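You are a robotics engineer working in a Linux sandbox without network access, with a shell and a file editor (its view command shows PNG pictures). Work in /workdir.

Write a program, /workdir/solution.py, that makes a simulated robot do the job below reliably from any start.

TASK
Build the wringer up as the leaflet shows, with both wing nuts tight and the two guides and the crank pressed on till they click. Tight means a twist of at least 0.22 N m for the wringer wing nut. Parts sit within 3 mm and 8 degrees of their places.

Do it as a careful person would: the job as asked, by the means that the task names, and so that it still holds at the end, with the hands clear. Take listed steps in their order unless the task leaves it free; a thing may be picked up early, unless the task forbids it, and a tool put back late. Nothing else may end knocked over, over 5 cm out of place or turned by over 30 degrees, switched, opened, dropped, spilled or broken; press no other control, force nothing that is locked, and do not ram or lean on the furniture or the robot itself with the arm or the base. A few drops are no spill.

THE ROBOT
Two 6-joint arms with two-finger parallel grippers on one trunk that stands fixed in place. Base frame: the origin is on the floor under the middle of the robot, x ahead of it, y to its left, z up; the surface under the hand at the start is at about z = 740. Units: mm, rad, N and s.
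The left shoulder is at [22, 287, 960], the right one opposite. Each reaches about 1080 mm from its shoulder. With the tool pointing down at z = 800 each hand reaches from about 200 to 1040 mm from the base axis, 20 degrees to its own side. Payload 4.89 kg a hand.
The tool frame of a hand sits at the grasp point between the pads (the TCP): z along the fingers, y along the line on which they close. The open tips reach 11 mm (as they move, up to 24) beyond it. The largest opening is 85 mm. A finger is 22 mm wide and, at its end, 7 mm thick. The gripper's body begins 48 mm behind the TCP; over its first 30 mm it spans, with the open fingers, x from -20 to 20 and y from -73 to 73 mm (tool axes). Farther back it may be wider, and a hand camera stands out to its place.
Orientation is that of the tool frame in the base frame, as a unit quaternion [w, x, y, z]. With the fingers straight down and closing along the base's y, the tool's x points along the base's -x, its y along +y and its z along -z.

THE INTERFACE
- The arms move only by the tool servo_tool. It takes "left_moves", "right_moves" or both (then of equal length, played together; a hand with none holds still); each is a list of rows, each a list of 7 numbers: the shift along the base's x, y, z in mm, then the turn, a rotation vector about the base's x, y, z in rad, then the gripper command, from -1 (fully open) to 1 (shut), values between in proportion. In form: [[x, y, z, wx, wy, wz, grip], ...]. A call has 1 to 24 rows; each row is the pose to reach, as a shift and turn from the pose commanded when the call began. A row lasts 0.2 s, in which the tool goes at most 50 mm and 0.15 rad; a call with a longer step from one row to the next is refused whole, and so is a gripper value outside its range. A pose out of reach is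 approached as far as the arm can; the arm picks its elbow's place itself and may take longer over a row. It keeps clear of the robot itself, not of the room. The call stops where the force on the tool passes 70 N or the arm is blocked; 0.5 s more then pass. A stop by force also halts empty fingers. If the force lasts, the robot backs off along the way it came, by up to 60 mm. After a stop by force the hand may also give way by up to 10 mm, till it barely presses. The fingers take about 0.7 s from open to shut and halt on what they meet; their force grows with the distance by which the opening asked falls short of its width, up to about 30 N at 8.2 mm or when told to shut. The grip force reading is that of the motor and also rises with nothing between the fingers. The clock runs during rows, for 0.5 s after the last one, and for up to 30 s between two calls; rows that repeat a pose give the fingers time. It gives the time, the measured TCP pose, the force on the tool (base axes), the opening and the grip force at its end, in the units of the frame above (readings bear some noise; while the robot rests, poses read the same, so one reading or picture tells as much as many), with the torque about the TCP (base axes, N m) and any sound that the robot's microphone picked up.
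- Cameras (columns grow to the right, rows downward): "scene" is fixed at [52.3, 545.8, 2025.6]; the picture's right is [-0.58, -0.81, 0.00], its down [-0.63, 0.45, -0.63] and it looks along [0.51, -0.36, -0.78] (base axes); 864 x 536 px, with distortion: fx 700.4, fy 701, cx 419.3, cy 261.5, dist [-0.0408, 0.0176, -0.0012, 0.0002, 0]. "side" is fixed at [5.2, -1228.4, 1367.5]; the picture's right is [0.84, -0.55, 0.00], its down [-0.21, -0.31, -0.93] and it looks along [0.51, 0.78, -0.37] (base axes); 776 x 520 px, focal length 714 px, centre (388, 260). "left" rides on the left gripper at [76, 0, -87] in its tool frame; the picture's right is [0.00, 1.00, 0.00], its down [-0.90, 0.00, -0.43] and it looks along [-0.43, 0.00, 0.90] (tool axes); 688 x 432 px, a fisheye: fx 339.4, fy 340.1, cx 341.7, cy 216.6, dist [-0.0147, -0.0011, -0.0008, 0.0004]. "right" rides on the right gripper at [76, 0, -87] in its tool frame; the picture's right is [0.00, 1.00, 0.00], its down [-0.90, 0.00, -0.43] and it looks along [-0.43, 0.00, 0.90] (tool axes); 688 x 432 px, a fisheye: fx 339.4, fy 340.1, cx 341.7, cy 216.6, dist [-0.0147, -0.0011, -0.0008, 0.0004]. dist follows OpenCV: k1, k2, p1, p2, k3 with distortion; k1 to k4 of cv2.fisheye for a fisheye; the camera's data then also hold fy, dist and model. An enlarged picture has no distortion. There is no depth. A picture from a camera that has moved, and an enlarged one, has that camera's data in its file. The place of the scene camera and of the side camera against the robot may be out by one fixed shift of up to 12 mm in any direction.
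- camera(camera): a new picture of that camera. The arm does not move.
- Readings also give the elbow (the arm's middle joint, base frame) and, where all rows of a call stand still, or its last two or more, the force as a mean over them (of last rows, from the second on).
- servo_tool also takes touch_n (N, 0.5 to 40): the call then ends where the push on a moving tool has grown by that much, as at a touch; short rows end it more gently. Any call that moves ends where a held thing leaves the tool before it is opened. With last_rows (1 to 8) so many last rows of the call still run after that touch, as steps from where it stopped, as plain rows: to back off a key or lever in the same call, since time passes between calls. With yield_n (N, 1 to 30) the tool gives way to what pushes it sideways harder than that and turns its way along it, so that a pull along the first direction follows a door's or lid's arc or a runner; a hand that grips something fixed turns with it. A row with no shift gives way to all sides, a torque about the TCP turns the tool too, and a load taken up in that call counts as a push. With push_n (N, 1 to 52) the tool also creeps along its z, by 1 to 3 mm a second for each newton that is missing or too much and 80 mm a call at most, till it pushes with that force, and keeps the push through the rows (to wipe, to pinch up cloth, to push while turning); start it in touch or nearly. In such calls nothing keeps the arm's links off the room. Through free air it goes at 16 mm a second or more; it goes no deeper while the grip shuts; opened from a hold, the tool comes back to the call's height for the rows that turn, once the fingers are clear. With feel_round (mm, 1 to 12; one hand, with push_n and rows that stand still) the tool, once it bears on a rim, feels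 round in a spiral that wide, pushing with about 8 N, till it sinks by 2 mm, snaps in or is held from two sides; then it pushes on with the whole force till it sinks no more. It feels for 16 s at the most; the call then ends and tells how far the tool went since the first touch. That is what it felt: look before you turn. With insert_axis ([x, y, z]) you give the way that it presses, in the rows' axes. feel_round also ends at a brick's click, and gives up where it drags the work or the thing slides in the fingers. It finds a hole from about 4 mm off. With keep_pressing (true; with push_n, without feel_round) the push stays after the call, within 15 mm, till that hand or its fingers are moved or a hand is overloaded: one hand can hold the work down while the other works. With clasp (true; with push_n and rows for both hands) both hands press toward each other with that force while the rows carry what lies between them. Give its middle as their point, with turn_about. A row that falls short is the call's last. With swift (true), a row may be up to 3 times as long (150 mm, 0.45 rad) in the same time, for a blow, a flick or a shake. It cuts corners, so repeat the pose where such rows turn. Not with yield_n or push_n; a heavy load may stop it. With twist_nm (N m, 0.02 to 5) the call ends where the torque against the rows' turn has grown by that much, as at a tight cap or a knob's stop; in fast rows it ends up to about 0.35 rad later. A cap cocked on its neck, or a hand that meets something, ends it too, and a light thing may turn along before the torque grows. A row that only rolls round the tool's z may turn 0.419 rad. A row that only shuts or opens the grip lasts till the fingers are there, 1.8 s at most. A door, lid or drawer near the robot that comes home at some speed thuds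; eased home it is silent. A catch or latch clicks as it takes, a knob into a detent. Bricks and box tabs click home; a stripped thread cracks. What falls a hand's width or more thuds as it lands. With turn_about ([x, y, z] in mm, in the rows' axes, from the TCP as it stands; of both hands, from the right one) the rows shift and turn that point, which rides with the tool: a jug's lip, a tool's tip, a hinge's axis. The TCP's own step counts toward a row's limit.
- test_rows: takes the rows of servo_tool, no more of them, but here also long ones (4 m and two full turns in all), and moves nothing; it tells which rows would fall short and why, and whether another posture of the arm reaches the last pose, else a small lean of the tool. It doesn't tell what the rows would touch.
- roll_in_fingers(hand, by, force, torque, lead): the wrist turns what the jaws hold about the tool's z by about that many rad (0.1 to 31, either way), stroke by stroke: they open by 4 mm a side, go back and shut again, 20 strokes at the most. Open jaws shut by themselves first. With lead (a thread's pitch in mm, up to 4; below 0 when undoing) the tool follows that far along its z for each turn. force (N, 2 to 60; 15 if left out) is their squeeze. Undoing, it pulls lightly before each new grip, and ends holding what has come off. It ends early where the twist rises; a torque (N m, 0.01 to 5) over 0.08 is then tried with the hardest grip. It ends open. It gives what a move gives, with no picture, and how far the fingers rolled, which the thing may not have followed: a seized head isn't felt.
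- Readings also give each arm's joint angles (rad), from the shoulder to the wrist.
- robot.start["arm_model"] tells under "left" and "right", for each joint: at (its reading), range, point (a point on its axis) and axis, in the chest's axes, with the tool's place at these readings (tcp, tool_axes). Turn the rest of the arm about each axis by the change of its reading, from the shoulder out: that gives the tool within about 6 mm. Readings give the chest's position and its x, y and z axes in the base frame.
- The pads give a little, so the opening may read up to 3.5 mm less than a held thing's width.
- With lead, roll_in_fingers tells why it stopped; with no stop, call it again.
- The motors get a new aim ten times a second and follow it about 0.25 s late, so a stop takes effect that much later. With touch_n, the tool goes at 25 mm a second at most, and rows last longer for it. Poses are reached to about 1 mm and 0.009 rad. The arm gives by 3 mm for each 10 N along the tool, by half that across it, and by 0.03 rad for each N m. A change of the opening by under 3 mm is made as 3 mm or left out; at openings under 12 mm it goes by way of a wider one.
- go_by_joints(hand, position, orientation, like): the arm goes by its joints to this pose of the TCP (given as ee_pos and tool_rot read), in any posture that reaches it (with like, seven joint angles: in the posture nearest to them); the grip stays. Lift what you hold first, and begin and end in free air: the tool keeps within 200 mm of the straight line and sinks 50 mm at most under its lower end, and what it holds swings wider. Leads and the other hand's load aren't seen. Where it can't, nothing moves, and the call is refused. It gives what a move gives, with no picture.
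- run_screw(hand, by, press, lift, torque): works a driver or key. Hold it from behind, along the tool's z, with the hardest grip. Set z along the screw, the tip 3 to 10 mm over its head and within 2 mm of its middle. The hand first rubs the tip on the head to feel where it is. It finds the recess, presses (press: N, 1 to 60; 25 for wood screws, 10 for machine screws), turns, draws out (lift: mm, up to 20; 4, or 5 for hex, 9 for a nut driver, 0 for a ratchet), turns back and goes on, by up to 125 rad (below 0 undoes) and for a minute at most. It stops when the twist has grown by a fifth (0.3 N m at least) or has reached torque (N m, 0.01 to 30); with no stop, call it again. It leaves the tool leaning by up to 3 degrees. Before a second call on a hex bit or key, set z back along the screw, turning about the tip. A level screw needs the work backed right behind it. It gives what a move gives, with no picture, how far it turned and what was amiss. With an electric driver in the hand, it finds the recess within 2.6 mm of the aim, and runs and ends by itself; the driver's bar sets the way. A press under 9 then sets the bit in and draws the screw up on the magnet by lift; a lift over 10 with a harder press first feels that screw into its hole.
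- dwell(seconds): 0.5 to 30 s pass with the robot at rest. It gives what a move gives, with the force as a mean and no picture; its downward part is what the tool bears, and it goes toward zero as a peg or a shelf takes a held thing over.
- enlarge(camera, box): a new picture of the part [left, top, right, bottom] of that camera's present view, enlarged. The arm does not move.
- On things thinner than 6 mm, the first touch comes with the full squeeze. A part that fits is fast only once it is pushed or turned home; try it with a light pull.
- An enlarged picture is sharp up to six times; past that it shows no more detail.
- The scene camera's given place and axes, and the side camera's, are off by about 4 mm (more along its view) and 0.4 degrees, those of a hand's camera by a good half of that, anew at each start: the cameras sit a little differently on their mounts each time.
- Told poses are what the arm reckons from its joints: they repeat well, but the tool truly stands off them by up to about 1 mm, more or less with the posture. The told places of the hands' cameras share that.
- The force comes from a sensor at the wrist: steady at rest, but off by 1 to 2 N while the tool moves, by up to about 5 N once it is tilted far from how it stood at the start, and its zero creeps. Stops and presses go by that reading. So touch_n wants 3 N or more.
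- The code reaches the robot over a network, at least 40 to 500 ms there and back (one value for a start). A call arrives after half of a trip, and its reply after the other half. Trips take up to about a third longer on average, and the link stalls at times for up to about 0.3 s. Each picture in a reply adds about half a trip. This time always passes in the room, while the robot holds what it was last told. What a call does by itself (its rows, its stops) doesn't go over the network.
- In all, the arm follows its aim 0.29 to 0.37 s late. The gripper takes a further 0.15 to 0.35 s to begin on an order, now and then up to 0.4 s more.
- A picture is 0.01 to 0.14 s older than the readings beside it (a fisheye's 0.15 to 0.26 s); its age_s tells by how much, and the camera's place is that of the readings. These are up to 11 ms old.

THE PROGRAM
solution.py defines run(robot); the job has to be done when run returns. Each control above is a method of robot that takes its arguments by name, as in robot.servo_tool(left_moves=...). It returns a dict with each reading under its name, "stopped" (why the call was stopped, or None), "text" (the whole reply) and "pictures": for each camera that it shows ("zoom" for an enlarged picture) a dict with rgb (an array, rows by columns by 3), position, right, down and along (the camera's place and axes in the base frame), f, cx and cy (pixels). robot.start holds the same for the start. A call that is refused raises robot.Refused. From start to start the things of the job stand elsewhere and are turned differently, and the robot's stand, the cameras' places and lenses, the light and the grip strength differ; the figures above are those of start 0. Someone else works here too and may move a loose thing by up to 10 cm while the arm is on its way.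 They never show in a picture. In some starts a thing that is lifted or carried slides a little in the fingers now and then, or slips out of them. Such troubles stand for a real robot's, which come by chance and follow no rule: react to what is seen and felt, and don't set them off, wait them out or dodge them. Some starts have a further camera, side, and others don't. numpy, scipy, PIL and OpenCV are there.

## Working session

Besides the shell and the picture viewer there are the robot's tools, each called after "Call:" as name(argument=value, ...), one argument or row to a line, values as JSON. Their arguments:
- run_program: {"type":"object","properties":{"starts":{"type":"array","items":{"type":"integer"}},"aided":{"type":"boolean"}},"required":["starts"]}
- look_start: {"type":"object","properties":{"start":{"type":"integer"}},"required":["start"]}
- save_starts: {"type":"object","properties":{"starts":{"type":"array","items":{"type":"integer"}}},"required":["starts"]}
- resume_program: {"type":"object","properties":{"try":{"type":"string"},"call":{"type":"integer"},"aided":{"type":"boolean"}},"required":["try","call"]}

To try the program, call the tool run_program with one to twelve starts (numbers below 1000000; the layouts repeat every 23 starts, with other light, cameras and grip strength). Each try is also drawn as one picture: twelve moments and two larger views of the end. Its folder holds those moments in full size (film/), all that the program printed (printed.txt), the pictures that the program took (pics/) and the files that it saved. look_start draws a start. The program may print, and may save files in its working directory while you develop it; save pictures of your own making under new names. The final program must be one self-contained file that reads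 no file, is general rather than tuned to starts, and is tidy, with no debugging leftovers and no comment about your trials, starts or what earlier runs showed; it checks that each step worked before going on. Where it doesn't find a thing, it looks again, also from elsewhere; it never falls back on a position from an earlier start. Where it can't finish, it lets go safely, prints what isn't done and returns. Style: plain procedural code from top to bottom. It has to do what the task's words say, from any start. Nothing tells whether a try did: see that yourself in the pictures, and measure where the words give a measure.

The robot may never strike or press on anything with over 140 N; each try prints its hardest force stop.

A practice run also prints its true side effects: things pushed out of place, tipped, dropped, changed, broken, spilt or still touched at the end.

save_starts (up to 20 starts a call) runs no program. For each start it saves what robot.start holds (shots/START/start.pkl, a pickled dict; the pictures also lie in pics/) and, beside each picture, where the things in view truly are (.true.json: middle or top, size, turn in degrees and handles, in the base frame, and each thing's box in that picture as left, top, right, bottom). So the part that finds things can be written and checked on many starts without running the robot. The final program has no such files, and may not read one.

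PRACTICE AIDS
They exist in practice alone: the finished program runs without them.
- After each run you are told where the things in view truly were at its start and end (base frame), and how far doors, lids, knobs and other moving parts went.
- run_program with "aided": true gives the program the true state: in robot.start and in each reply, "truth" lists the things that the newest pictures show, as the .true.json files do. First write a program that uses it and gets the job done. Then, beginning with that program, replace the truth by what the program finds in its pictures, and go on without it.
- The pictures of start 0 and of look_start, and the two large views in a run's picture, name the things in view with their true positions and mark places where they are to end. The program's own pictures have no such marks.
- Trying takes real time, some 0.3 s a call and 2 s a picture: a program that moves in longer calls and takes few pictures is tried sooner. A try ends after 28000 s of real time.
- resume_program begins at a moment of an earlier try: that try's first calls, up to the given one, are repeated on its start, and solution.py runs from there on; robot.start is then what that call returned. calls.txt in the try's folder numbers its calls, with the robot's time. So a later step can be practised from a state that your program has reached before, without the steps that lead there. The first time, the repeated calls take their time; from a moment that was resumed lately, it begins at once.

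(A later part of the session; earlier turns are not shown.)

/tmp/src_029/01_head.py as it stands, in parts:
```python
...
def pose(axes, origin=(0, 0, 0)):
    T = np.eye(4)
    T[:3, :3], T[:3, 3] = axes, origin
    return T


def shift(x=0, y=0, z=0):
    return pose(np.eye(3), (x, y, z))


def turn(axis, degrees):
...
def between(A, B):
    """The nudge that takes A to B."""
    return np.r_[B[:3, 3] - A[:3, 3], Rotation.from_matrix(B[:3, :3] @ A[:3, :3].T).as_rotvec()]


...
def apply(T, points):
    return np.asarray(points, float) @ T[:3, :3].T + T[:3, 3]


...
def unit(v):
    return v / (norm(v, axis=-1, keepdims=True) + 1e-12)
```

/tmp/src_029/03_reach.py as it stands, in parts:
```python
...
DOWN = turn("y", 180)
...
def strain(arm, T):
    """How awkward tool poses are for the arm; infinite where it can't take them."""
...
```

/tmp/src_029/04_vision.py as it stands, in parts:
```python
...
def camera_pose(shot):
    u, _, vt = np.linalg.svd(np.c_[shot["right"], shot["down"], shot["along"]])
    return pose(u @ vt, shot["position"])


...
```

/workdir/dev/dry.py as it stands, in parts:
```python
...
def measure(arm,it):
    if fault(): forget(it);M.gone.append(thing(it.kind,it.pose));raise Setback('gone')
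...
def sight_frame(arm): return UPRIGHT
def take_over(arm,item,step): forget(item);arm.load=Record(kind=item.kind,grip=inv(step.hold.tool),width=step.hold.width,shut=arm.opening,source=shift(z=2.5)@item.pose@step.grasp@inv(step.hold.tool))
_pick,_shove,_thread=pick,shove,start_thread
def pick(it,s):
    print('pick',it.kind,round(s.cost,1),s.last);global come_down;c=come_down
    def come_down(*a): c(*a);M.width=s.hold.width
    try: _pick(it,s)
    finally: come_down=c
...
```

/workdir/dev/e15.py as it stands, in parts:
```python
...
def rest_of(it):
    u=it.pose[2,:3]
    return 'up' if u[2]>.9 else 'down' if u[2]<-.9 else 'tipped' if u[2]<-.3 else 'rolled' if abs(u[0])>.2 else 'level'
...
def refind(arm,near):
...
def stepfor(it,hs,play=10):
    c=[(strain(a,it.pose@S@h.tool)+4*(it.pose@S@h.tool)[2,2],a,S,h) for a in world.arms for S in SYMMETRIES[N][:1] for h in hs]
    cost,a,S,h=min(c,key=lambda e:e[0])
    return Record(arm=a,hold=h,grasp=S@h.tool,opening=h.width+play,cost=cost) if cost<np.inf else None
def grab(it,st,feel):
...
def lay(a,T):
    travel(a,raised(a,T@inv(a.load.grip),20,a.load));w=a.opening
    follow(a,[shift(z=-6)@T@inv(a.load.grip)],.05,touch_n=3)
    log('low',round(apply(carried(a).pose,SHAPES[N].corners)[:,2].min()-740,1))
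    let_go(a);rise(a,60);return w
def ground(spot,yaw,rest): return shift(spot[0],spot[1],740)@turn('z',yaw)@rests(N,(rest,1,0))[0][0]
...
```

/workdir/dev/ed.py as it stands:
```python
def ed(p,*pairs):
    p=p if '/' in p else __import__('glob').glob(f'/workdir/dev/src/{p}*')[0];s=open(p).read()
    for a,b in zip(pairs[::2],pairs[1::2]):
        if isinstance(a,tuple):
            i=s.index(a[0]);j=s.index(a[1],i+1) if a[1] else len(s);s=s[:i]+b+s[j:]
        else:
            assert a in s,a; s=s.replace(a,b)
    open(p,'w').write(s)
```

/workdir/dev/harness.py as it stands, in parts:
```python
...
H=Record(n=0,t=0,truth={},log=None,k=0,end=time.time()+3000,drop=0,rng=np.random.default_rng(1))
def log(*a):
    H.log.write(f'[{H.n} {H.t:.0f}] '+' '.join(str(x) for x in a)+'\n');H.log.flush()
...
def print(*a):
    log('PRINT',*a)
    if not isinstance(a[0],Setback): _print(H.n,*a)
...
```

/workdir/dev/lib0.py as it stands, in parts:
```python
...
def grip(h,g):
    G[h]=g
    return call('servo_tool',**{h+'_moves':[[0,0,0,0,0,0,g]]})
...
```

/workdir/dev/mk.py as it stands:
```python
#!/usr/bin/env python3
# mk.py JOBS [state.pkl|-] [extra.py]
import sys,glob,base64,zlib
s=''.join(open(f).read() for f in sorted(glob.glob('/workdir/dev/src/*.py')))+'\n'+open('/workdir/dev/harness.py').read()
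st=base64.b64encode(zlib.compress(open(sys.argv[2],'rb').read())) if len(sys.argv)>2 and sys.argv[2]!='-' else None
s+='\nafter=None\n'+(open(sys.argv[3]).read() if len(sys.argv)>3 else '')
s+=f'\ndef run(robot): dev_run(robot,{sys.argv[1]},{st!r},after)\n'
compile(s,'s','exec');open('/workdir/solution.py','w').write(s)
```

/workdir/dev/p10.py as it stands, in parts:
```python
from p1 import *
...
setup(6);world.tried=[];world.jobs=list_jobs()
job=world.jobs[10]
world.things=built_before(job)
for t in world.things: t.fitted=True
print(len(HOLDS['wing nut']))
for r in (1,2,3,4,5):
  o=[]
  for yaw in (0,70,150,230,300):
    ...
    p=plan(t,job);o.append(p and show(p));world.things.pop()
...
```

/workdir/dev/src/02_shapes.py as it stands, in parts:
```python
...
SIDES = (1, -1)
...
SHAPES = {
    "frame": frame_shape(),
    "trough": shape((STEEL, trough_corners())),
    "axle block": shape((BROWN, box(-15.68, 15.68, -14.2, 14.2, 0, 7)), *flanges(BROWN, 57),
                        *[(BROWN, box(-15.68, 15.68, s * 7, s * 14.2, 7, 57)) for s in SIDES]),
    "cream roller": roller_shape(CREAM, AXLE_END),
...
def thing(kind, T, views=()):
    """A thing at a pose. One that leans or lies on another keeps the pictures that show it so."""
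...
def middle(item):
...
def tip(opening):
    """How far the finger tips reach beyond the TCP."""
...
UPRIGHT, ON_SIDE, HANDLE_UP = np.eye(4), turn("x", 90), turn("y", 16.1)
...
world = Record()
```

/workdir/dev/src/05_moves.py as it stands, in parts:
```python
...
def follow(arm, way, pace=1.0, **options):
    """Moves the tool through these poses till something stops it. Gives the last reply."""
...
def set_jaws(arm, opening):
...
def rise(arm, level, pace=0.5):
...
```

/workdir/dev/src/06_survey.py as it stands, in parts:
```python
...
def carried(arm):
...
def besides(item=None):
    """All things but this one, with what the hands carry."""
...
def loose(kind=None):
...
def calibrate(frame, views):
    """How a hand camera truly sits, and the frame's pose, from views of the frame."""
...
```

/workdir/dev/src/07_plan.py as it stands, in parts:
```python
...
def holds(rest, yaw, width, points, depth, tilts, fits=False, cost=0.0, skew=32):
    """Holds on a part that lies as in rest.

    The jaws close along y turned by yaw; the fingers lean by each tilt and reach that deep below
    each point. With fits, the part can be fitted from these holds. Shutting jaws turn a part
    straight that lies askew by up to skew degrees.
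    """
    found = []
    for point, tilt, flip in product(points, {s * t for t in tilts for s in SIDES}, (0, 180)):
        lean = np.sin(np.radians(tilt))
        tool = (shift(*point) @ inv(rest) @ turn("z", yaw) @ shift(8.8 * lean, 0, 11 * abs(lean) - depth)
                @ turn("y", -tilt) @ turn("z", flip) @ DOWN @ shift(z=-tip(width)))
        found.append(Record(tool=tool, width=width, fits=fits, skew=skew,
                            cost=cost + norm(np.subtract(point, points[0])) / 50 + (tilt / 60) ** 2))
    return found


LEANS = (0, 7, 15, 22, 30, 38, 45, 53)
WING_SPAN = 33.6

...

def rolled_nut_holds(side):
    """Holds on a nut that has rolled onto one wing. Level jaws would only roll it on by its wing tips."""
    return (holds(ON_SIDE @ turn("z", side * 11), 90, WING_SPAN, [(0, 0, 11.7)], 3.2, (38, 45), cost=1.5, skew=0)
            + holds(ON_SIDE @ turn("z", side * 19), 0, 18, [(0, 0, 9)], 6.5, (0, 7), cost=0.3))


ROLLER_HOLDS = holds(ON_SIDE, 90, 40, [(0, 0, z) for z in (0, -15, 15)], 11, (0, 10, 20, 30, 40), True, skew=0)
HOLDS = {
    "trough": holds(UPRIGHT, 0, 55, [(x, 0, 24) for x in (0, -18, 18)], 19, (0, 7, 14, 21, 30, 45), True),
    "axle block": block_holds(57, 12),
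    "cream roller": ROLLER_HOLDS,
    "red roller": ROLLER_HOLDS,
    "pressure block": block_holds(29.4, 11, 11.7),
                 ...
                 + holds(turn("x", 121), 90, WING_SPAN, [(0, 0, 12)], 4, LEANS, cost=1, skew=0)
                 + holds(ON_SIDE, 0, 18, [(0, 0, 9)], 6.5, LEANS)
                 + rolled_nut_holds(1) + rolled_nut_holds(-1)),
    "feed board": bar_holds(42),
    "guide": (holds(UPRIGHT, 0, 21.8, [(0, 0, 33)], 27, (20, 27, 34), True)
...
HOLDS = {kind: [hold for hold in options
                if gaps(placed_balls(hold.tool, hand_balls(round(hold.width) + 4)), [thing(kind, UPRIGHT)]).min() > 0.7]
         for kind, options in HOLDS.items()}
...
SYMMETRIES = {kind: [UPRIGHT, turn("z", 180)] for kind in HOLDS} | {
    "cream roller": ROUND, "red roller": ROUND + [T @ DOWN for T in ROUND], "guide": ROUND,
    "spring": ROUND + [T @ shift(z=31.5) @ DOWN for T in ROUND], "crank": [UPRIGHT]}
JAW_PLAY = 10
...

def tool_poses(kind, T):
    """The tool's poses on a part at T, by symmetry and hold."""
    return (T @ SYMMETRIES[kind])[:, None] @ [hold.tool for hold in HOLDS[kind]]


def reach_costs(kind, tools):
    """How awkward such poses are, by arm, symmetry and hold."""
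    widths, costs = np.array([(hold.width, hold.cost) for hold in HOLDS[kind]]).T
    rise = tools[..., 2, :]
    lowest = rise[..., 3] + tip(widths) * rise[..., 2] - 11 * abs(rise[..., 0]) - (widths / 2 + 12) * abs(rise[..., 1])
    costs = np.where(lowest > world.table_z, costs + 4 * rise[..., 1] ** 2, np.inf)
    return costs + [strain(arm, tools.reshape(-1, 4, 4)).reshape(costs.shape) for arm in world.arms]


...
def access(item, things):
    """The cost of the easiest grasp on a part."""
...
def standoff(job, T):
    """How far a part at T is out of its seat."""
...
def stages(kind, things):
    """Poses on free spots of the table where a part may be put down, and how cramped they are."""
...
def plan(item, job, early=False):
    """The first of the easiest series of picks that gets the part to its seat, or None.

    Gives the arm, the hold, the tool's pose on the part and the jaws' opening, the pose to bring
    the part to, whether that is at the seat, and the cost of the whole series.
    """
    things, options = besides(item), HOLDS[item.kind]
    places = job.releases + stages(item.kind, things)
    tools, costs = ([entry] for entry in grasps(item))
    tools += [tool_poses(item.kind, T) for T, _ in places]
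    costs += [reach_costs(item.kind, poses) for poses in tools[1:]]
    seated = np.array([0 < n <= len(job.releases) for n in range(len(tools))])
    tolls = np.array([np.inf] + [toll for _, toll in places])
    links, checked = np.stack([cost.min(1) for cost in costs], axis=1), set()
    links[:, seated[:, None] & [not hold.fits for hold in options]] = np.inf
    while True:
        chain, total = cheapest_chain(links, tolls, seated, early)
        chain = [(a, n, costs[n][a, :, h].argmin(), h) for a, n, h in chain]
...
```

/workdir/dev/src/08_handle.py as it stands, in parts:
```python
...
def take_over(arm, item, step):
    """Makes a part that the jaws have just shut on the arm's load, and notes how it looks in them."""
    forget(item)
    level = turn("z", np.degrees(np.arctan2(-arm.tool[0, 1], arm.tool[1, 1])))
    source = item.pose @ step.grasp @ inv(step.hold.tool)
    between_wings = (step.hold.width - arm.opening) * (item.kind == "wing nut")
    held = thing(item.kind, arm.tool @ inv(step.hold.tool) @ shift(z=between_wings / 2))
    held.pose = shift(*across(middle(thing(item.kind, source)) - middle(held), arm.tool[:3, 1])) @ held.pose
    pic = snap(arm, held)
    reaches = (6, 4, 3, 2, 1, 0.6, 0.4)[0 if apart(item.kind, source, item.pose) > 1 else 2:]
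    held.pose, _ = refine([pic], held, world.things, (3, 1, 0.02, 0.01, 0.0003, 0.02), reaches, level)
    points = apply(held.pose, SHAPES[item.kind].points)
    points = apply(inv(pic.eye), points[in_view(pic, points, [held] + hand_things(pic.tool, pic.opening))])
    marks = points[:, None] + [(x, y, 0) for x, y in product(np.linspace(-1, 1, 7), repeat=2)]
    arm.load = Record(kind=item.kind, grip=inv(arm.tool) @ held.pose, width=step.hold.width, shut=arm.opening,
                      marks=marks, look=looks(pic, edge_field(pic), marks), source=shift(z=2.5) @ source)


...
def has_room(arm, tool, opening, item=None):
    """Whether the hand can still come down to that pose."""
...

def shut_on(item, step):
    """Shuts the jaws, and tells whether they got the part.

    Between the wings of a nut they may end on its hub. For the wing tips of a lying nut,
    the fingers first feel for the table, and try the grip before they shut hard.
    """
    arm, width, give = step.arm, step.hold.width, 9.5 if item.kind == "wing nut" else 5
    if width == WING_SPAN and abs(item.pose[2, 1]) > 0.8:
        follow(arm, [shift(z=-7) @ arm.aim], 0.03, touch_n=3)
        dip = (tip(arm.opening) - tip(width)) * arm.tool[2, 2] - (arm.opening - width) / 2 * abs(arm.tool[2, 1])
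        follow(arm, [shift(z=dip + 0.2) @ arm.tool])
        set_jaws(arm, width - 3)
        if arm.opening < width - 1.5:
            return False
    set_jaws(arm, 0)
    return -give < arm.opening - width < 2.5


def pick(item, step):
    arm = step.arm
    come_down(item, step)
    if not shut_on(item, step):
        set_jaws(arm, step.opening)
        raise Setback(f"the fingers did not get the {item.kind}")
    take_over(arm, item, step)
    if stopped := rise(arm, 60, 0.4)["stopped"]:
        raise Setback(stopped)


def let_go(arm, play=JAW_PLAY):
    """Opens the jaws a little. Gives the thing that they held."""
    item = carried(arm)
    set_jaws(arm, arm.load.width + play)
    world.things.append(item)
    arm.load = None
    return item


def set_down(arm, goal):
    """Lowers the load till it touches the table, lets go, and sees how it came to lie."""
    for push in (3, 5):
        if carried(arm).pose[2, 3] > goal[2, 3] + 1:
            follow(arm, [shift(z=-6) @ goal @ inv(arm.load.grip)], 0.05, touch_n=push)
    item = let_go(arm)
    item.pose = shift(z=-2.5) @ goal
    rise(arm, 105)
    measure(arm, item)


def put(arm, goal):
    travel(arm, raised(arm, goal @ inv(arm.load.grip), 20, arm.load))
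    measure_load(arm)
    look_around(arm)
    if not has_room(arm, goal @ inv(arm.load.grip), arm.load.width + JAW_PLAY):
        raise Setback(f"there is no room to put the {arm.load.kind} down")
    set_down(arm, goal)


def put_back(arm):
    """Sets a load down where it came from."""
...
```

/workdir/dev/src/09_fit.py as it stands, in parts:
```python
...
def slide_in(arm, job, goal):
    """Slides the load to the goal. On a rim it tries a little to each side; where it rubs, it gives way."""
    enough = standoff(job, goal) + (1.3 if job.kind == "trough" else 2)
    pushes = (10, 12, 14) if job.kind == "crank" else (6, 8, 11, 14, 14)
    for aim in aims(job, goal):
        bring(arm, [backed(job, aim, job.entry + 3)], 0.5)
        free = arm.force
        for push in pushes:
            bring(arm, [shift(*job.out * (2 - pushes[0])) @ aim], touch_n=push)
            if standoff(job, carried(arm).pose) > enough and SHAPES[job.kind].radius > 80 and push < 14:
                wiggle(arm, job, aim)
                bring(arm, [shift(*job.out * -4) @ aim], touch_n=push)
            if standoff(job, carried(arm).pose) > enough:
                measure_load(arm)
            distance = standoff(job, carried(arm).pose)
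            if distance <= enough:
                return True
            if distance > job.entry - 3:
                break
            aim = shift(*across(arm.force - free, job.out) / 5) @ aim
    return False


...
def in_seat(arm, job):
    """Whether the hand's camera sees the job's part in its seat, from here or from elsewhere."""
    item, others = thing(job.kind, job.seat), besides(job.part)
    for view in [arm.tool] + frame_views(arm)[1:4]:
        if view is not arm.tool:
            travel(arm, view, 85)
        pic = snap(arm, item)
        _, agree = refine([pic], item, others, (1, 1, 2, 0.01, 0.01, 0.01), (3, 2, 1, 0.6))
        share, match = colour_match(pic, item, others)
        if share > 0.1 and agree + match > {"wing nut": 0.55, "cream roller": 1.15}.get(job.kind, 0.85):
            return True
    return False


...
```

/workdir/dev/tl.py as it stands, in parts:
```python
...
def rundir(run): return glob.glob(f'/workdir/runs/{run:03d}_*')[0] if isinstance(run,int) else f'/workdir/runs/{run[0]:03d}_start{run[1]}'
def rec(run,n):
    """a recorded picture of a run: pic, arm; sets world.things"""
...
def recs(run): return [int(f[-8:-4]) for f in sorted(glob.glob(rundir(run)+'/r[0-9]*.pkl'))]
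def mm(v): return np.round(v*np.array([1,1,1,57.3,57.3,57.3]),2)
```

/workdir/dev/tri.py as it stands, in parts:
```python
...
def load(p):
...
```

```bash
cd /workdir/dev; sed -n '1,/^def outline/p' src/04_vision.py | sed -n '1,75p'; cat > t19.py <<'E'
from tl import *
for run,ns in (((30,108),(661,667,668,703,709,758,764)),):
    for n in ns:
        pic,arm=rec(run,n);print(n,mm(between(arm.mount,inv(pic.tool)@pic.told)),round(pic.f),pic.centre if hasattr(pic,'centre') else '',pic.size, arm.load and arm.load.grip[:3,3])
E
python3 t19.py; cd ..;python3 mont.py pics/m1.png 3 520 runs/030_start108/v0661* runs/030_start108/v0667* runs/030_start108/v0758*
```

```text
# ---------------------------------------------------------------- pictures

def camera_pose(shot):
    u, _, vt = np.linalg.svd(np.c_[shot["right"], shot["down"], shot["along"]])
    return pose(u @ vt, shot["position"])


def picture(arm, shot):
    """An enlarged picture with its pose, and its colours told against those of the table."""
    told = camera_pose(shot)
    rgb = cv2.GaussianBlur(shot["rgb"][..., :3].astype(np.float32), (0, 0), 1.0)
    r, g, b = np.moveaxis(np.log(rgb + 12), 2, 0)
    tint = np.dstack([(r + g + b) / 3, r - g - 0.45 * (g - b), g - b])
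    some = tint[::4, ::4][rgb[::4, ::4].max(2) < 250]
    if arm.table_tint is None:
        yellowish = some[(some[:, 0] > 4.3) & (abs(some[:, 1]) < 0.1) & (some[:, 2] > 0.08)]
        table = np.median(yellowish if len(yellowish) else some, axis=0)
        if len(yellowish) > 0.15 * len(some):
            arm.table_tint = table
    else:
        table = arm.table_tint
    for _ in range(2):
        alike = some[(abs(some - table) < (0.6, 0.045, 0.06)).all(1)]
        if len(alike) > 0.1 * len(some):
            table = np.median(alike, axis=0)
    return Record(told=told, eye=told @ arm.camera_error, f=shot["f"],
                  centre=np.array([shot["cx"], shot["cy"]]) - 0.4, size=np.array(rgb.shape[1::-1]),
                  tint=tint - table, lab=cv2.cvtColor(rgb / 255, cv2.COLOR_RGB2Lab),
                  tool=arm.tool, opening=arm.opening)


def likeness(tint, colour):
    """How well each pixel fits the colour, from 0 to 1."""
    def over(value, limit, width):
        return np.clip((value - limit) / width + 0.5, 0, 1)

    light, red, yellow = np.moveaxis(tint, -1, 0)
    if colour == GREEN:
        return over(-red, 0.17, 0.2) * over(-yellow, -0.3, 0.1)
    if colour == WOOD:
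        return over(yellow + 0.7 * red, 0.09, 0.07) * over(-yellow, -0.38, 0.1) * over(-abs(red - 0.05), -0.09, 0.05)
    if colour == BROWN:
        return over(red - 0.2 * yellow, 0.105, 0.07) * over(-red, -0.45, 0.1) * over(-light, 0.2, 0.2)
    if colour == SHINY:
        return np.full_like(light, 0.7)
    if colour == BRASS:
        return over(yellow + 0.2 * np.maximum(light, 0), 0.28, 0.2)
    if colour == RED:
        return over(red, 0.4, 0.25)
    plain = over(-abs(red), -0.095, 0.06)
    if colour == BLACK:
        grey = over(-yellow, 0.06, 0.06) * over(-light, 0.25, 0.25)
        return plain * np.maximum(grey, over(-light, 1.0, 0.3) * over(-yellow, -0.08, 0.06))
    if colour == STEEL:
        return plain * over(-yellow, 0.08, 0.08) * over(light, -1.1, 0.3)
    if colour == CREAM:
        pale = plain * over(-yellow, -0.08, 0.06) * over(light, -1.1, 0.3)
        return pale * (0.45 + 0.55 * over(0.25 * light - yellow, 0.07, 0.06))
    return plain * over(-abs(yellow), -0.09, 0.04) * over(light, -0.9, 0.2)


def project(pic, points):
    """Pixels of points that are given in the camera's axes."""
    return points[..., :2] / np.maximum(points[..., 2:], 5) * pic.f + pic.centre


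def pixels(pic, points):
    return project(pic, apply(inv(pic.eye), points))


def on_level(pic, uv, z):
    """Where the rays of these pixels meet the level z."""
    uv = np.atleast_2d(uv)
    rays = np.c_[(uv - pic.centre) / pic.f, np.ones(len(uv))] @ pic.eye[:3, :3].T
    return pic.eye[:3, 3] + rays * (z - pic.eye[2, 3]) / np.minimum(rays[:, 2:], -1e-3)
661 [-1.69  0.56  0.23 -0.06  0.   -0.09] 849 [352.6  23.8] [688 688] None
667 [-1.04 -1.44  0.11  0.11 -0.06  0.01] 829 [337.5  37.2] [688 688] [ 9.38  1.23 28.89]
668 [-1.04 -1.34  0.11  0.11 -0.05  0.01] 436 [339.2 395.1] [688 688] [ 9.38  1.23 28.89]
703 [-1.11  0.56  0.23 -0.03 -0.17 -0.03] 853 [347.5  21.4] [688 688] None
709 [-0.79 -1.11  0.13  0.19 -0.09 -0.02] 833 [339.2  34.6] [688 688] [ 9.29  1.11 28.17]
758 [-1.04 -1.11  0.12  0.08 -0.07  0.04] 507 [346.4 445. ] [688 688] None
764 [-0.97  0.65  0.11 -0.03 -0.07  0.02] 502 [342.7 440.1] [688 688] [-8.95 -0.19 28.47]
```

```bash
cd /workdir/dev; cat > t20.py <<'E'
from tl import *
for st in (108,103,92,94,95,96,97,104,107):
  D={'left':[],'right':[]}
  for f in sorted(glob.glob(f'/workdir/runs/030_start{st}/r0*.pkl')):
    shot,arm,_=pickle.load(open(f,'rb'));D[arm.name].append((arm.tool,camera_pose(shot),shot))
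  for h,d in D.items():
    Rm=Rotation.from_matrix([T[:3,:3].T@C[:3,:3] for T,C,_ in d]).mean().as_matrix()
    o=[]
    for use in (0,1):
        Rs=[C[:3,:3]@Rm.T if use else T[:3,:3] for T,C,_ in d]
        A=np.vstack([np.c_[R,np.eye(3)] for R in Rs]);b=np.concatenate([C[:3,3]-T[:3,3] for T,C,_ in d])
        x=np.linalg.lstsq(A,b,rcond=None)[0];o.append(round((A@x-b).std(),3))
    print(st,h,len(d),'mount',x[:3],'base',x[3:],o,np.std([mm(between(pose(Rm),inv(T)@C))[3:] for T,C,_ in d],axis=0))
print({k:v for k,v in d[5][2].items()})
E
python3 t20.py
```

```text
108 left 21 mount [ 75.68  -0.25 -86.75] base [-0.69  0.59 -0.48] [np.float64(0.146), np.float64(0.15)] [0.05 0.04 0.02]
108 right 234 mount [ 75.64  -0.05 -87.02] base [-0.89  0.22 -0.21] [np.float64(0.222), np.float64(0.211)] [0.07 0.06 0.05]
103 left 160 mount [ 75.66  -0.01 -86.93] base [-0.76  0.15 -0.59] [np.float64(0.216), np.float64(0.194)] [0.06 0.08 0.06]
103 right 148 mount [ 75.66  -0.03 -87.11] base [-0.85 -0.16 -0.37] [np.float64(0.208), np.float64(0.194)] [0.06 0.07 0.05]
92 left 66 mount [ 75.81  -0.09 -87.11] base [ 0.14  0.41 -0.38] [np.float64(0.188), np.float64(0.178)] [0.07 0.05 0.04]
92 right 184 mount [ 75.7   -0.08 -87.05] base [-0.22  0.52 -0.23] [np.float64(0.211), np.float64(0.174)] [0.07 0.05 0.1 ]
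94 left 118 mount [ 75.66  -0.   -86.98] base [ 0.13 -0.64 -0.59] [np.float64(0.176), np.float64(0.164)] [0.05 0.05 0.04]
94 right 123 mount [ 75.73   0.04 -87.07] base [ 0.56 -0.6  -0.3 ] [np.float64(0.199), np.float64(0.188)] [0.05 0.05 0.05]
95 left 40 mount [ 75.7   -0.08 -86.86] base [-0.64 -0.26 -0.56] [np.float64(0.204), np.float64(0.177)] [0.05 0.03 0.05]
95 right 179 mount [ 75.73  -0.03 -86.93] base [-0.41 -0.64 -0.14] [np.float64(0.186), np.float64(0.189)] [0.05 0.05 0.05]
96 left 87 mount [ 75.78  -0.08 -87.05] base [-0.38 -0.15 -0.54] [np.float64(0.212), np.float64(0.204)] [0.06 0.07 0.04]
96 right 54 mount [ 75.66  -0.1  -87.04] base [-0.3  -0.45 -0.12] [np.float64(0.193), np.float64(0.176)] [0.06 0.06 0.04]
97 left 67 mount [ 75.66   0.01 -87.09] base [-0.25 -0.62 -0.63] [np.float64(0.21), np.float64(0.204)] [0.06 0.05 0.05]
97 right 153 mount [ 75.68  -0.05 -86.99] base [ 0.19 -0.79 -0.18] [np.float64(0.198), np.float64(0.185)] [0.06 0.05 0.05]
104 left 87 mount [ 75.66   0.07 -86.97] base [ 0.24  0.45 -0.51] [np.float64(0.156), np.float64(0.157)] [0.05 0.06 0.06]
104 right 143 mount [ 75.65   0.03 -87.  ] base [ 0.06  0.54 -0.18] [np.float64(0.207), np.float64(0.19)] [0.06 0.06 0.05]
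107 left 37 mount [ 75.73   0.13 -86.89] base [ 0.34 -0.04 -0.25] [np.float64(0.23), np.float64(0.216)] [0.06 0.05 0.04]
107 right 212 mount [ 75.69  -0.05 -87.07] base [ 0.49  0.15 -0.22] [np.float64(0.196), np.float64(0.197)] [0.06 0.06 0.05]
{'position': array([ 759.5, -179.8, 1202.1]), 'right': array([-0.33,  0.94, -0.  ]), 'down': array([0.85, 0.3 , 0.43]), 'along': array([ 0.41,  0.14, -0.9 ]), 'f': 546.2, 'cx': 357.4, 'cy': 472.5, 'age_s': 0.166, 'rgb': None}
```

```bash
cd /workdir/dev; rm -rf /tmp/src_030; cp -r src /tmp/src_030; cat > t21.py <<'E'
from tl import *
_adj=adjust
def adjust(*a,**k):
    global X
    X,ag=_adj(*a,**k);return X,ag
for st in (108,103,92,94,97):
    run=(30,st);cal=[int(l.split()[0][1:]) for l in open(rundir(run)+'/log.txt') if '] cal' in l];ns=recs(run)
    for c in cal:
        V=[rec(run,n) for n in [n for n in ns if n<=c][-5:]]
        e,F,ag=calibrate(world.frame,[v[0] for v in V]);arm=V[0][1]
        print(st,arm.name,(inv(V[2][0].tool)@V[2][0].told@e)[:3,3],F[:3,3],round(ag,3),X[12:].reshape(-1,6)[:,:3].std().round(3))
E
python3 t21.py; python3 - <<'E'
from ed import ed
ed('04','''    told = camera_pose(shot)
''','''    told = pose(camera_pose(shot)[:3, :3], arm.tool[:3, 3]) @ shift(*-inv(arm.mount)[:3, 3])
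''')
E
echo; python3 t21.py
```

```text
Traceback (most recent call last):
  File "/workdir/dev/t21.py", line 11, in <module>
    print(st,arm.name,(inv(V[2][0].tool)@V[2][0].told@e)[:3,3],F[:3,3],round(ag,3),X[12:].reshape(-1,6)[:,:3].std().round(3))
                                                                                   ^
NameError: name 'X' is not defined
Traceback (most recent call last):
  File "/workdir/dev/t21.py", line 11, in <module>
    print(st,arm.name,(inv(V[2][0].tool)@V[2][0].told@e)[:3,3],F[:3,3],round(ag,3),X[12:].reshape(-1,6)[:,:3].std().round(3))
                                                                                   ^
NameError: name 'X' is not defined
```

```bash
cd /workdir/dev; sed -i "s/^from tl import \*/import sys;exec(open('tl.py').read().replace('\/workdir\/dev\/src',sys.argv[1]))/" t21.py; python3 t21.py /tmp/src_030 > /tmp/a.txt & python3 t21.py /workdir/dev/src > /tmp/b.txt; wait; paste /tmp/a.txt <(cut -d' ' -f3- /tmp/b.txt); grep -n "told = " src/04_vision.py
```

```text
108 right [ 73.95   0.25 -82.76] [ 848.87 -149.55  739.99] 0.672 0.166	[ 73.07  -0.27 -83.11] [ 849.83 -149.81  740.  ] 0.672 0.099
108 left [ 75.75   0.29 -84.06] [ 849.41 -148.67  739.87] 0.693 0.306	[ 74.58   0.52 -84.1 ] [ 850.15 -149.38  739.9 ] 0.692 0.237
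103 right [ 74.27  -2.5  -85.54] [848.87  50.04 739.98] 0.687 0.105	[ 73.48  -2.83 -85.63] [849.79  50.24 740.01] 0.688 0.11
103 left [ 76.31   1.04 -89.23] [848.91  51.01 739.91] 0.677 0.187	[ 75.29   1.17 -89.79] [849.91  50.72 739.95] 0.677 0.103
92 right [ 75.94  -0.69 -85.91] [849.08 -99.69 739.97] 0.652 0.236	[ 76.06  -1.13 -86.14] [ 849.3  -100.22  740.  ] 0.653 0.178
92 left [ 76.57  -3.25 -91.49] [850.14 -99.75 739.96] 0.683 0.191	[ 76.28  -3.46 -91.67] [ 850.19 -100.22  739.98] 0.683 0.151
94 right [ 76.7   -0.46 -91.76] [850.24  -1.17 739.91] 0.674 0.222	[ 76.63   0.54 -91.62] [849.92  -0.43 739.94] 0.675 0.149
94 left [ 74.96  -1.19 -88.2 ] [850.05  -0.6  739.86] 0.67 0.148	[ 75.19  -0.89 -87.85] [850.07  -0.1  739.9 ] 0.67 0.089
97 right [ 77.54   0.32 -90.33] [ 849.38 -100.94  739.96] 0.677 0.154	[ 77.41   1.22 -90.19] [849.13 -99.92 739.97] 0.677 0.116
97 left [ 75.22   0.3  -86.62] [ 849.54 -100.37  739.87] 0.695 0.223	[ 75.24   0.61 -87.02] [849.84 -99.92 739.9 ] 0.696 0.147
10:    told = pose(camera_pose(shot)[:3, :3], arm.tool[:3, 3]) @ shift(*-inv(arm.mount)[:3, 3])
```

```bash
cd /workdir/dev; python3 - <<'E'
from ed import ed
ed('07',
'''        found.append(Record(tool=tool, width=width, fits=fits, skew=skew,''','''        found.append(Record(tool=tool, standing=tool, width=width, fits=fits, skew=skew,''',
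'WING_SPAN = 33.6','WING_SPAN, HUB_HEIGHT, HUB_RADIUS = 33.6, 9.5, 7.8',
('def rolled_nut_holds','ROLLER_HOLDS ='),
'''def hub_holds():
    """Holds on the edge of a lying nut's hub, clear of its wings.

    To stand the nut up, the hand tips it till its foot touches the table beside the lower finger.
    """
    found = []
    for tilt, flip in product({s * t for t in LEANS for s in SIDES}, (0, 180)):
        tool = (shift(7 * np.sign(tilt), 2.9, HUB_HEIGHT / 2) @ inv(ON_SIDE) @ turn("z", flip) @ DOWN
                @ shift(z=-tip(HUB_HEIGHT)))
        tipped = shift(0, -HUB_RADIUS, 4) @ turn("x", 35) @ shift(y=HUB_RADIUS)
        found.append(Record(tool=turn("z", tilt) @ tool, standing=turn("z", tilt) @ tipped @ tool,
                            width=HUB_HEIGHT, fits=False, skew=16, cost=(tilt / 90) ** 2))
    return found


''',
('''                 + holds(ON_SIDE, 0, 18''','''    "feed board": bar'''),'''                 + hub_holds()),
''',
('def tool_poses','def reach_costs'),'''def tool_poses(kind, T, putting=False):
    """The tool's poses that take a part at T, or put it there, by symmetry and hold."""
    return (T @ SYMMETRIES[kind])[:, None] @ [hold.standing if putting and T[2, 2] > 0.99 else hold.tool for hold in HOLDS[kind]]


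''',
'tool_poses(item.kind, T) for T','tool_poses(item.kind, T, True) for T')
ed('08',
('''    between_wings =''','''    held.pose = shift('''),'''    held = thing(item.kind, arm.tool @ inv(step.hold.tool))
''',
'width=step.hold.width, shut','hold=step.hold, shut','arm.load.width','arm.load.hold.width',
('def shut_on','def pick'),'',
'''    if not shut_on(item, step):''','''    set_jaws(arm, 0)
    if not -5 < arm.opening - step.hold.width < 2.5:''',
('def set_down','def put('),'''def set_down(arm, goal):
    """Lowers the load till it touches the table, lets go, and sees how it came to lie.

    A finger that is under the part is drawn out sideways, which lets the part down on its foot.
    """
    height = apply(goal, SHAPES[arm.load.kind].corners)[:, 2].min() - world.table_z
    for push in (3, 5):
        if carried(arm).pose[2, 3] > goal[2, 3] + 3.5 - height:
            follow(arm, [shift(z=-3.5 - height) @ goal @ inv(arm.load.grip)], 0.05, touch_n=push)
    hold, under = arm.load.hold, abs(arm.tool[2, 1]) > 0.75
    item = let_go(arm, 6 if under else JAW_PLAY)
    if under:
        follow(arm, [shift(*-22 * unit(arm.tool[:2, 2]), 3) @ arm.tool], 0.08)
        goal = goal @ hold.tool @ inv(hold.standing)
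    item.pose = shift(z=-2.5) @ goal
    rise(arm, 105)
    measure(arm, item)


''')
ed('09','''{"wing nut": 0.55, "cream roller": 1.15}''','''{"wing nut": 0.55, "crank": 0.6, "cream roller": 1.15}''',
'''            if standoff(job, carried(arm).pose) > enough:
                measure_load''','''            if standoff(job, carried(arm).pose) > enough and job.kind != "crank":
                measure_load''')
ed('./dry.py','width=step.hold.width,','hold=step.hold,')
E
grep -n "load.width" src/*; sed -i 's/for r in (1,2,3,4,5)/for r in (1,2,3,4)/' p10.py; (timeout 280 python3 p8.py 8 3 4 11 > /tmp/p8a.txt 2>&1 &); timeout 280 python3 p10.py; python3 p8.py 15 16; cat /tmp/p8a.txt; cat e15.py
```

```text
84
1 3.2R22w34>68R0w34>0 3.1R38w34>52R0w34>0 3.2R22w34>68R0w34>0 3.1R22w34>68R0w34>0 3.2R22w34>68R0w34>0
2 5.1R12w10>55R0w34>0 5.1R12w10>55R0w34>0 5.1R19w10>55R0w34>0 5.1R12w10>55R0w34>0 5.1R12w10>55R0w34>0
3 5.1R12w10>55R0w34>0 5.1R12w10>55R0w34>0 5.1R19w10>55R0w34>0 5.1R12w10>55R0w34>0 5.1R12w10>55R0w34>0
4 6.2R32w10>55R0w34>0 6.2R31w10>55R0w34>0 6.2R31w10>55R0w34>0 6.2R32w10>55R0w34>0 6.2R32w10>55R0w34>0
15 -150 25s wing:11.5R0>55R0>0/k0/r2
16 -150 53s *feed:16.5R53>53R0>18/k0/r9 wing:SHOVE[ -0. -84.]4.7r25o0/r4 *wing:5.0R0>55R0>0/k0/r17
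8 350 36s *pres:4.1L0>0L10>10/k0/r7 wing:NONE wing:SHOVE[-25. -15.]3.1r45o85/r12 *wing:5.6R38>55L0>0/k0/r30 wing:NONE
3 -150 26s wing:SHOVE[-27.  47.]4.0r35o0/r12 *wing:6.1R38>55R0>0/k0/r5 pres:2.3R10>10/k0/r5
4 50 21s wing:8.2R38>55R0>5/k0/r6 cran:13.9R30>29L26>61R20>54/k8/r14
N='wing nut'
def corner_holds(rest,point,theta,ahead,low):
    """wing-tip hold: lowest pad corner 'ahead' of the point (towards the nut's top) and 'low' below it"""
    out=[]
    for flip in (0,180):
        c=np.cos(np.radians(theta));s=np.sin(np.radians(theta))
        off=0 if theta==0 else 11*c-ahead
        tool=shift(*point)@inv(rest)@turn('z',90)@shift(off,0,11*s-low)@turn('y',-theta)@turn('z',flip)@DOWN@shift(z=-tip(33.6))
        out.append(Record(tool=tool,width=33.6,fits=False,skew=0,cost=0))
    return out
def rolled_level(item): return item.pose
def rest_of(it):
    u=it.pose[2,:3]
    return 'up' if u[2]>.9 else 'down' if u[2]<-.9 else 'tipped' if u[2]<-.3 else 'rolled' if abs(u[0])>.2 else 'level'
def canon(it):
    if it.pose[2,1]<0: it.pose=it.pose@turn('z',180)
    return it
def refind(arm,near):
    for t in loose(N):
        if t is not H.other: forget(t)
    travel(arm,raised(arm,shift(near[0]+10,near[1],900)@DOWN,0),60)
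    for s in (0,.66,.5):
        world.last_seen=near
        search(s) if s else look_around(arm)
        c=[t for t in loose(N) if t is not H.other]
        if c: return canon(c[0])
def stepfor(it,hs,play=10):
    c=[(strain(a,it.pose@S@h.tool)+4*(it.pose@S@h.tool)[2,2],a,S,h) for a in world.arms for S in SYMMETRIES[N][:1] for h in hs]
    cost,a,S,h=min(c,key=lambda e:e[0])
    return Record(arm=a,hold=h,grasp=S@h.tool,opening=h.width+play,cost=cost) if cost<np.inf else None
def grab(it,st,feel):
    a=st.arm;planned=it.pose
    travel(a,raised(a,it.pose@st.grasp,60),st.opening)
    follow(a,[shift(z=14)@it.pose@st.grasp]);measure(a,it)
    follow(a,[shift(z=14)@it.pose@st.grasp,shift(z=2 if feel else 0)@it.pose@st.grasp],touch_n=5)
    if feel:
        follow(a,[shift(z=-7)@a.aim],.03,touch_n=3);z=a.tool[2,3]-(it.pose@st.grasp)[2,3];log('felt',round(z,1))
        follow(a,[shift(z=(tip(a.opening)-tip(st.hold.width))*a.tool[2,2])@a.tool])
    set_jaws(a,0);w=a.opening
    if abs(w-st.hold.width)>2.5: set_jaws(a,st.opening);rise(a,60);return w,None
    take_over(a,it,st);rise(a,60,.4);return w,a.opening
def lay(a,T):
    travel(a,raised(a,T@inv(a.load.grip),20,a.load));w=a.opening
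    follow(a,[shift(z=-6)@T@inv(a.load.grip)],.05,touch_n=3)
    log('low',round(apply(carried(a).pose,SHAPES[N].corners)[:,2].min()-740,1))
    let_go(a);rise(a,60);return w
def ground(spot,yaw,rest): return shift(spot[0],spot[1],740)@turn('z',yaw)@rests(N,(rest,1,0))[0][0]
def best_yaw(arms,spot,rest,tools):
    return min(((strain(a,ground(spot,y,rest)@t)+tightness(room_along(a,way_up(a,ground(spot,y,rest)@t,100),50,[t for t in world.things if t.kind!=N]),3) if strain(a,ground(spot,y,rest)@t)<np.inf else np.inf,y) for a in arms for y in range(0,360,15) for t in tools))
def after():
    H.end=time.time()+1150
    rng=np.random.default_rng(int(time.time()*1000)%2**31)
    it,H.other=sorted(loose(N),key=lambda t:middle(t)[0]);canon(it)
    spot=[p for T,_ in stages(N,world.things) for p in [middle(thing(N,T))] if p[1]<-150 and p[0]<780][0];arm=world.arms[1];log('spot',spot)
    AX=holds(ON_SIDE,0,18,[(0,0,9)],6.5,(0,7,15,22))
    tests=[('q',b,t) for b in (9,14,19) for t in (30,45)]+[('tip',14,50)]
    todo=[tests[i] for _ in range(9) for i in rng.permutation(len(tests))];placed=False
    while True:
        kind,b,theta=todo[0]
        try:
            r=rest_of(it);s=np.sign(it.pose[2,0]);log('=====',r,middle(it).round())
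            if not placed or r in('up','down','level') or r=='tipped' and kind=='q':
                hs={'up':holds(UPRIGHT,90,33.6,[(0,0,13)],9,(20,)),'down':holds(turn('x',180),90,33.6,[(0,0,13)],4.5,(20,)),'tipped':holds(turn('x',121),90,33.6,[(0,0,12)],4,(0,))}.get(r)
                if not hs: hs=holds(ON_SIDE@turn('z',s*19*(r=='rolled')),0,18,[(0,0,9)],6.5,(0,7,15,22))
                st=stepfor(it,hs);w,w2=grab(it,st,False);log('RESULT move',r,w,w2)
                if w2:
                    T=corner_holds(ON_SIDE,(0,0,13),max(theta,1),0,6)
                    yaw=best_yaw([arm],spot,ON_SIDE,[h.tool for h in T])[1]
                    rest=ON_SIDE@turn('z',rng.choice([-12,12])*(r=='level')) if r not in('up','down') else turn('x',70 if r=='up' else 110)
                    c=[(strain(st.arm,G@inv(st.arm.load.grip))+abs(d)/10+5*(G@inv(st.arm.load.grip))[2,2],k,G) for k,(d,S) in enumerate(product(range(-180,180,15),SYMMETRIES[N])) for G in [ground(spot,yaw+d,rest)@S]]
                    lay(st.arm,min(c)[2]);placed=r in('level','rolled','tipped')
                    if r in('level','rolled'): world.robot.dwell(seconds=3);it=refind(arm,spot);log('RESULT axial',r,rest_of(it));continue
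            elif kind=='tip' and r=='rolled':
                L=it.pose@turn('z',-s*19)@shift(s*2.5)
                T=min((L@shift(0,10,b+11)@inv(ON_SIDE)@turn('z',90+f)@DOWN@shift(z=-tip(21)) for f in (0,180)),key=lambda T:strain(arm,T))
                travel(arm,T,21);follow(arm,[shift(z=-7.5)@arm.aim,shift(z=-14.5)@shift(*7*L[:3,2])@arm.aim],.03,touch_n=5);z=arm.tool[2,3]-tip(21)-740
                follow(arm,[T],.1);rise(arm,60);it=refind(arm,spot);log('RESULT tip',b,round(z,1),rest_of(it))
                if rest_of(it)!='tipped': todo.pop(0);placed=False
                continue
            else:
                todo.pop(0);placed=False
                hs=corner_holds(ON_SIDE@turn('z',s*(19-b)),(0,0,13),theta,1,7.6-(16.8+10)*np.sin(np.radians(b))) if kind=='q' else corner_holds(turn('x',121),(0,0,13),theta,0.5,4)
                st=stepfor(it,hs,6)
                if not st: log('RESULT noreach');continue
                w,w2=grab(it,st,True);res=w3=None
                if w2:
                    for res in range(0,60,8):
                        c,y=best_yaw([st.arm],spot,turn('x',res),[inv(st.arm.load.grip)])
                        if c<np.inf: break
                    w3=lay(st.arm,ground(spot,y,turn('x',res)))
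                it=refind(arm,spot);log('RESULT',kind,b,theta,'w',w,w2,w3,'res',res,rest_of(it));continue
        except Setback as e: log('RESULT setback',kind,b,theta,e);placed=False
        for a in world.arms:
            if a.load: put_back(a)
        it=refind(arm,spot)
```

```bash
cd /workdir/dev; python3 - <<'E'
s=open('e15.py').read()
s=s[:s.index('def corner_holds')]+s[s.index('def rest_of'):s.index('def after')]
s+='''
def after():
    H.end=time.time()+650
    rng=np.random.default_rng(int(time.time()*1000)%2**31);ALL=HOLDS[N];job=world.jobs[10]
    it,H.other=sorted(loose(N),key=lambda t:access(t,besides(t)))
    lean=lambda h:round(np.degrees(np.arcsin(abs(h.tool[0,2]))))
    while True:
        world.tried=[]
        try:
            r=rest_of(it);log('=====',r,middle(it).round())
            if r=='up':
                st=stepfor(it,holds(UPRIGHT,90,33.6,[(0,0,13)],9,(20,)));w,w2=grab(it,st,False)
                if w2:
                    spots=list({tuple(middle(thing(N,T))[:2].round()) for T,c in stages(N,world.things) if c<2.6});spot=spots[rng.integers(len(spots))]
                    c=[G for d in rng.permutation(24)*15 for S in SYMMETRIES[N] for G in [ground(spot,d,turn('x',66))@S] for T in [G@inv(st.arm.load.grip)] if strain(st.arm,T)<1 and T[2,2]<-.6]
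                    lay(st.arm,next(G for G in c if has_room(st.arm,G@inv(st.arm.load.grip),60)))
            else:
                t=rng.choice(LEANS);HOLDS[N]=[h for h in ALL if h.fits or h.width<10 and lean(h)==t]
                st=plan(it,job,True);HOLDS[N]=ALL
                if not st: log('RESULT noplan',r,t);continue
                pick(it,st);w=st.arm.opening;put(st.arm,st.goal);it=[t for t in loose(N) if t is not H.other][0]
                log('RESULT',r,t,w,'to',round(st.goal[2,2],1),rest_of(it));continue
        except Setback as e: log('RESULT setback',r,t if r!='up' else '',e)
        for a in world.arms:
            if a.load: put_back(a)
        it=refind(st.arm,spot if r=='up' else middle(it))
'''
open('e16.py','w').write(s)
E
./mk.py '[]' - e16.py
```

```text
(no output)
```

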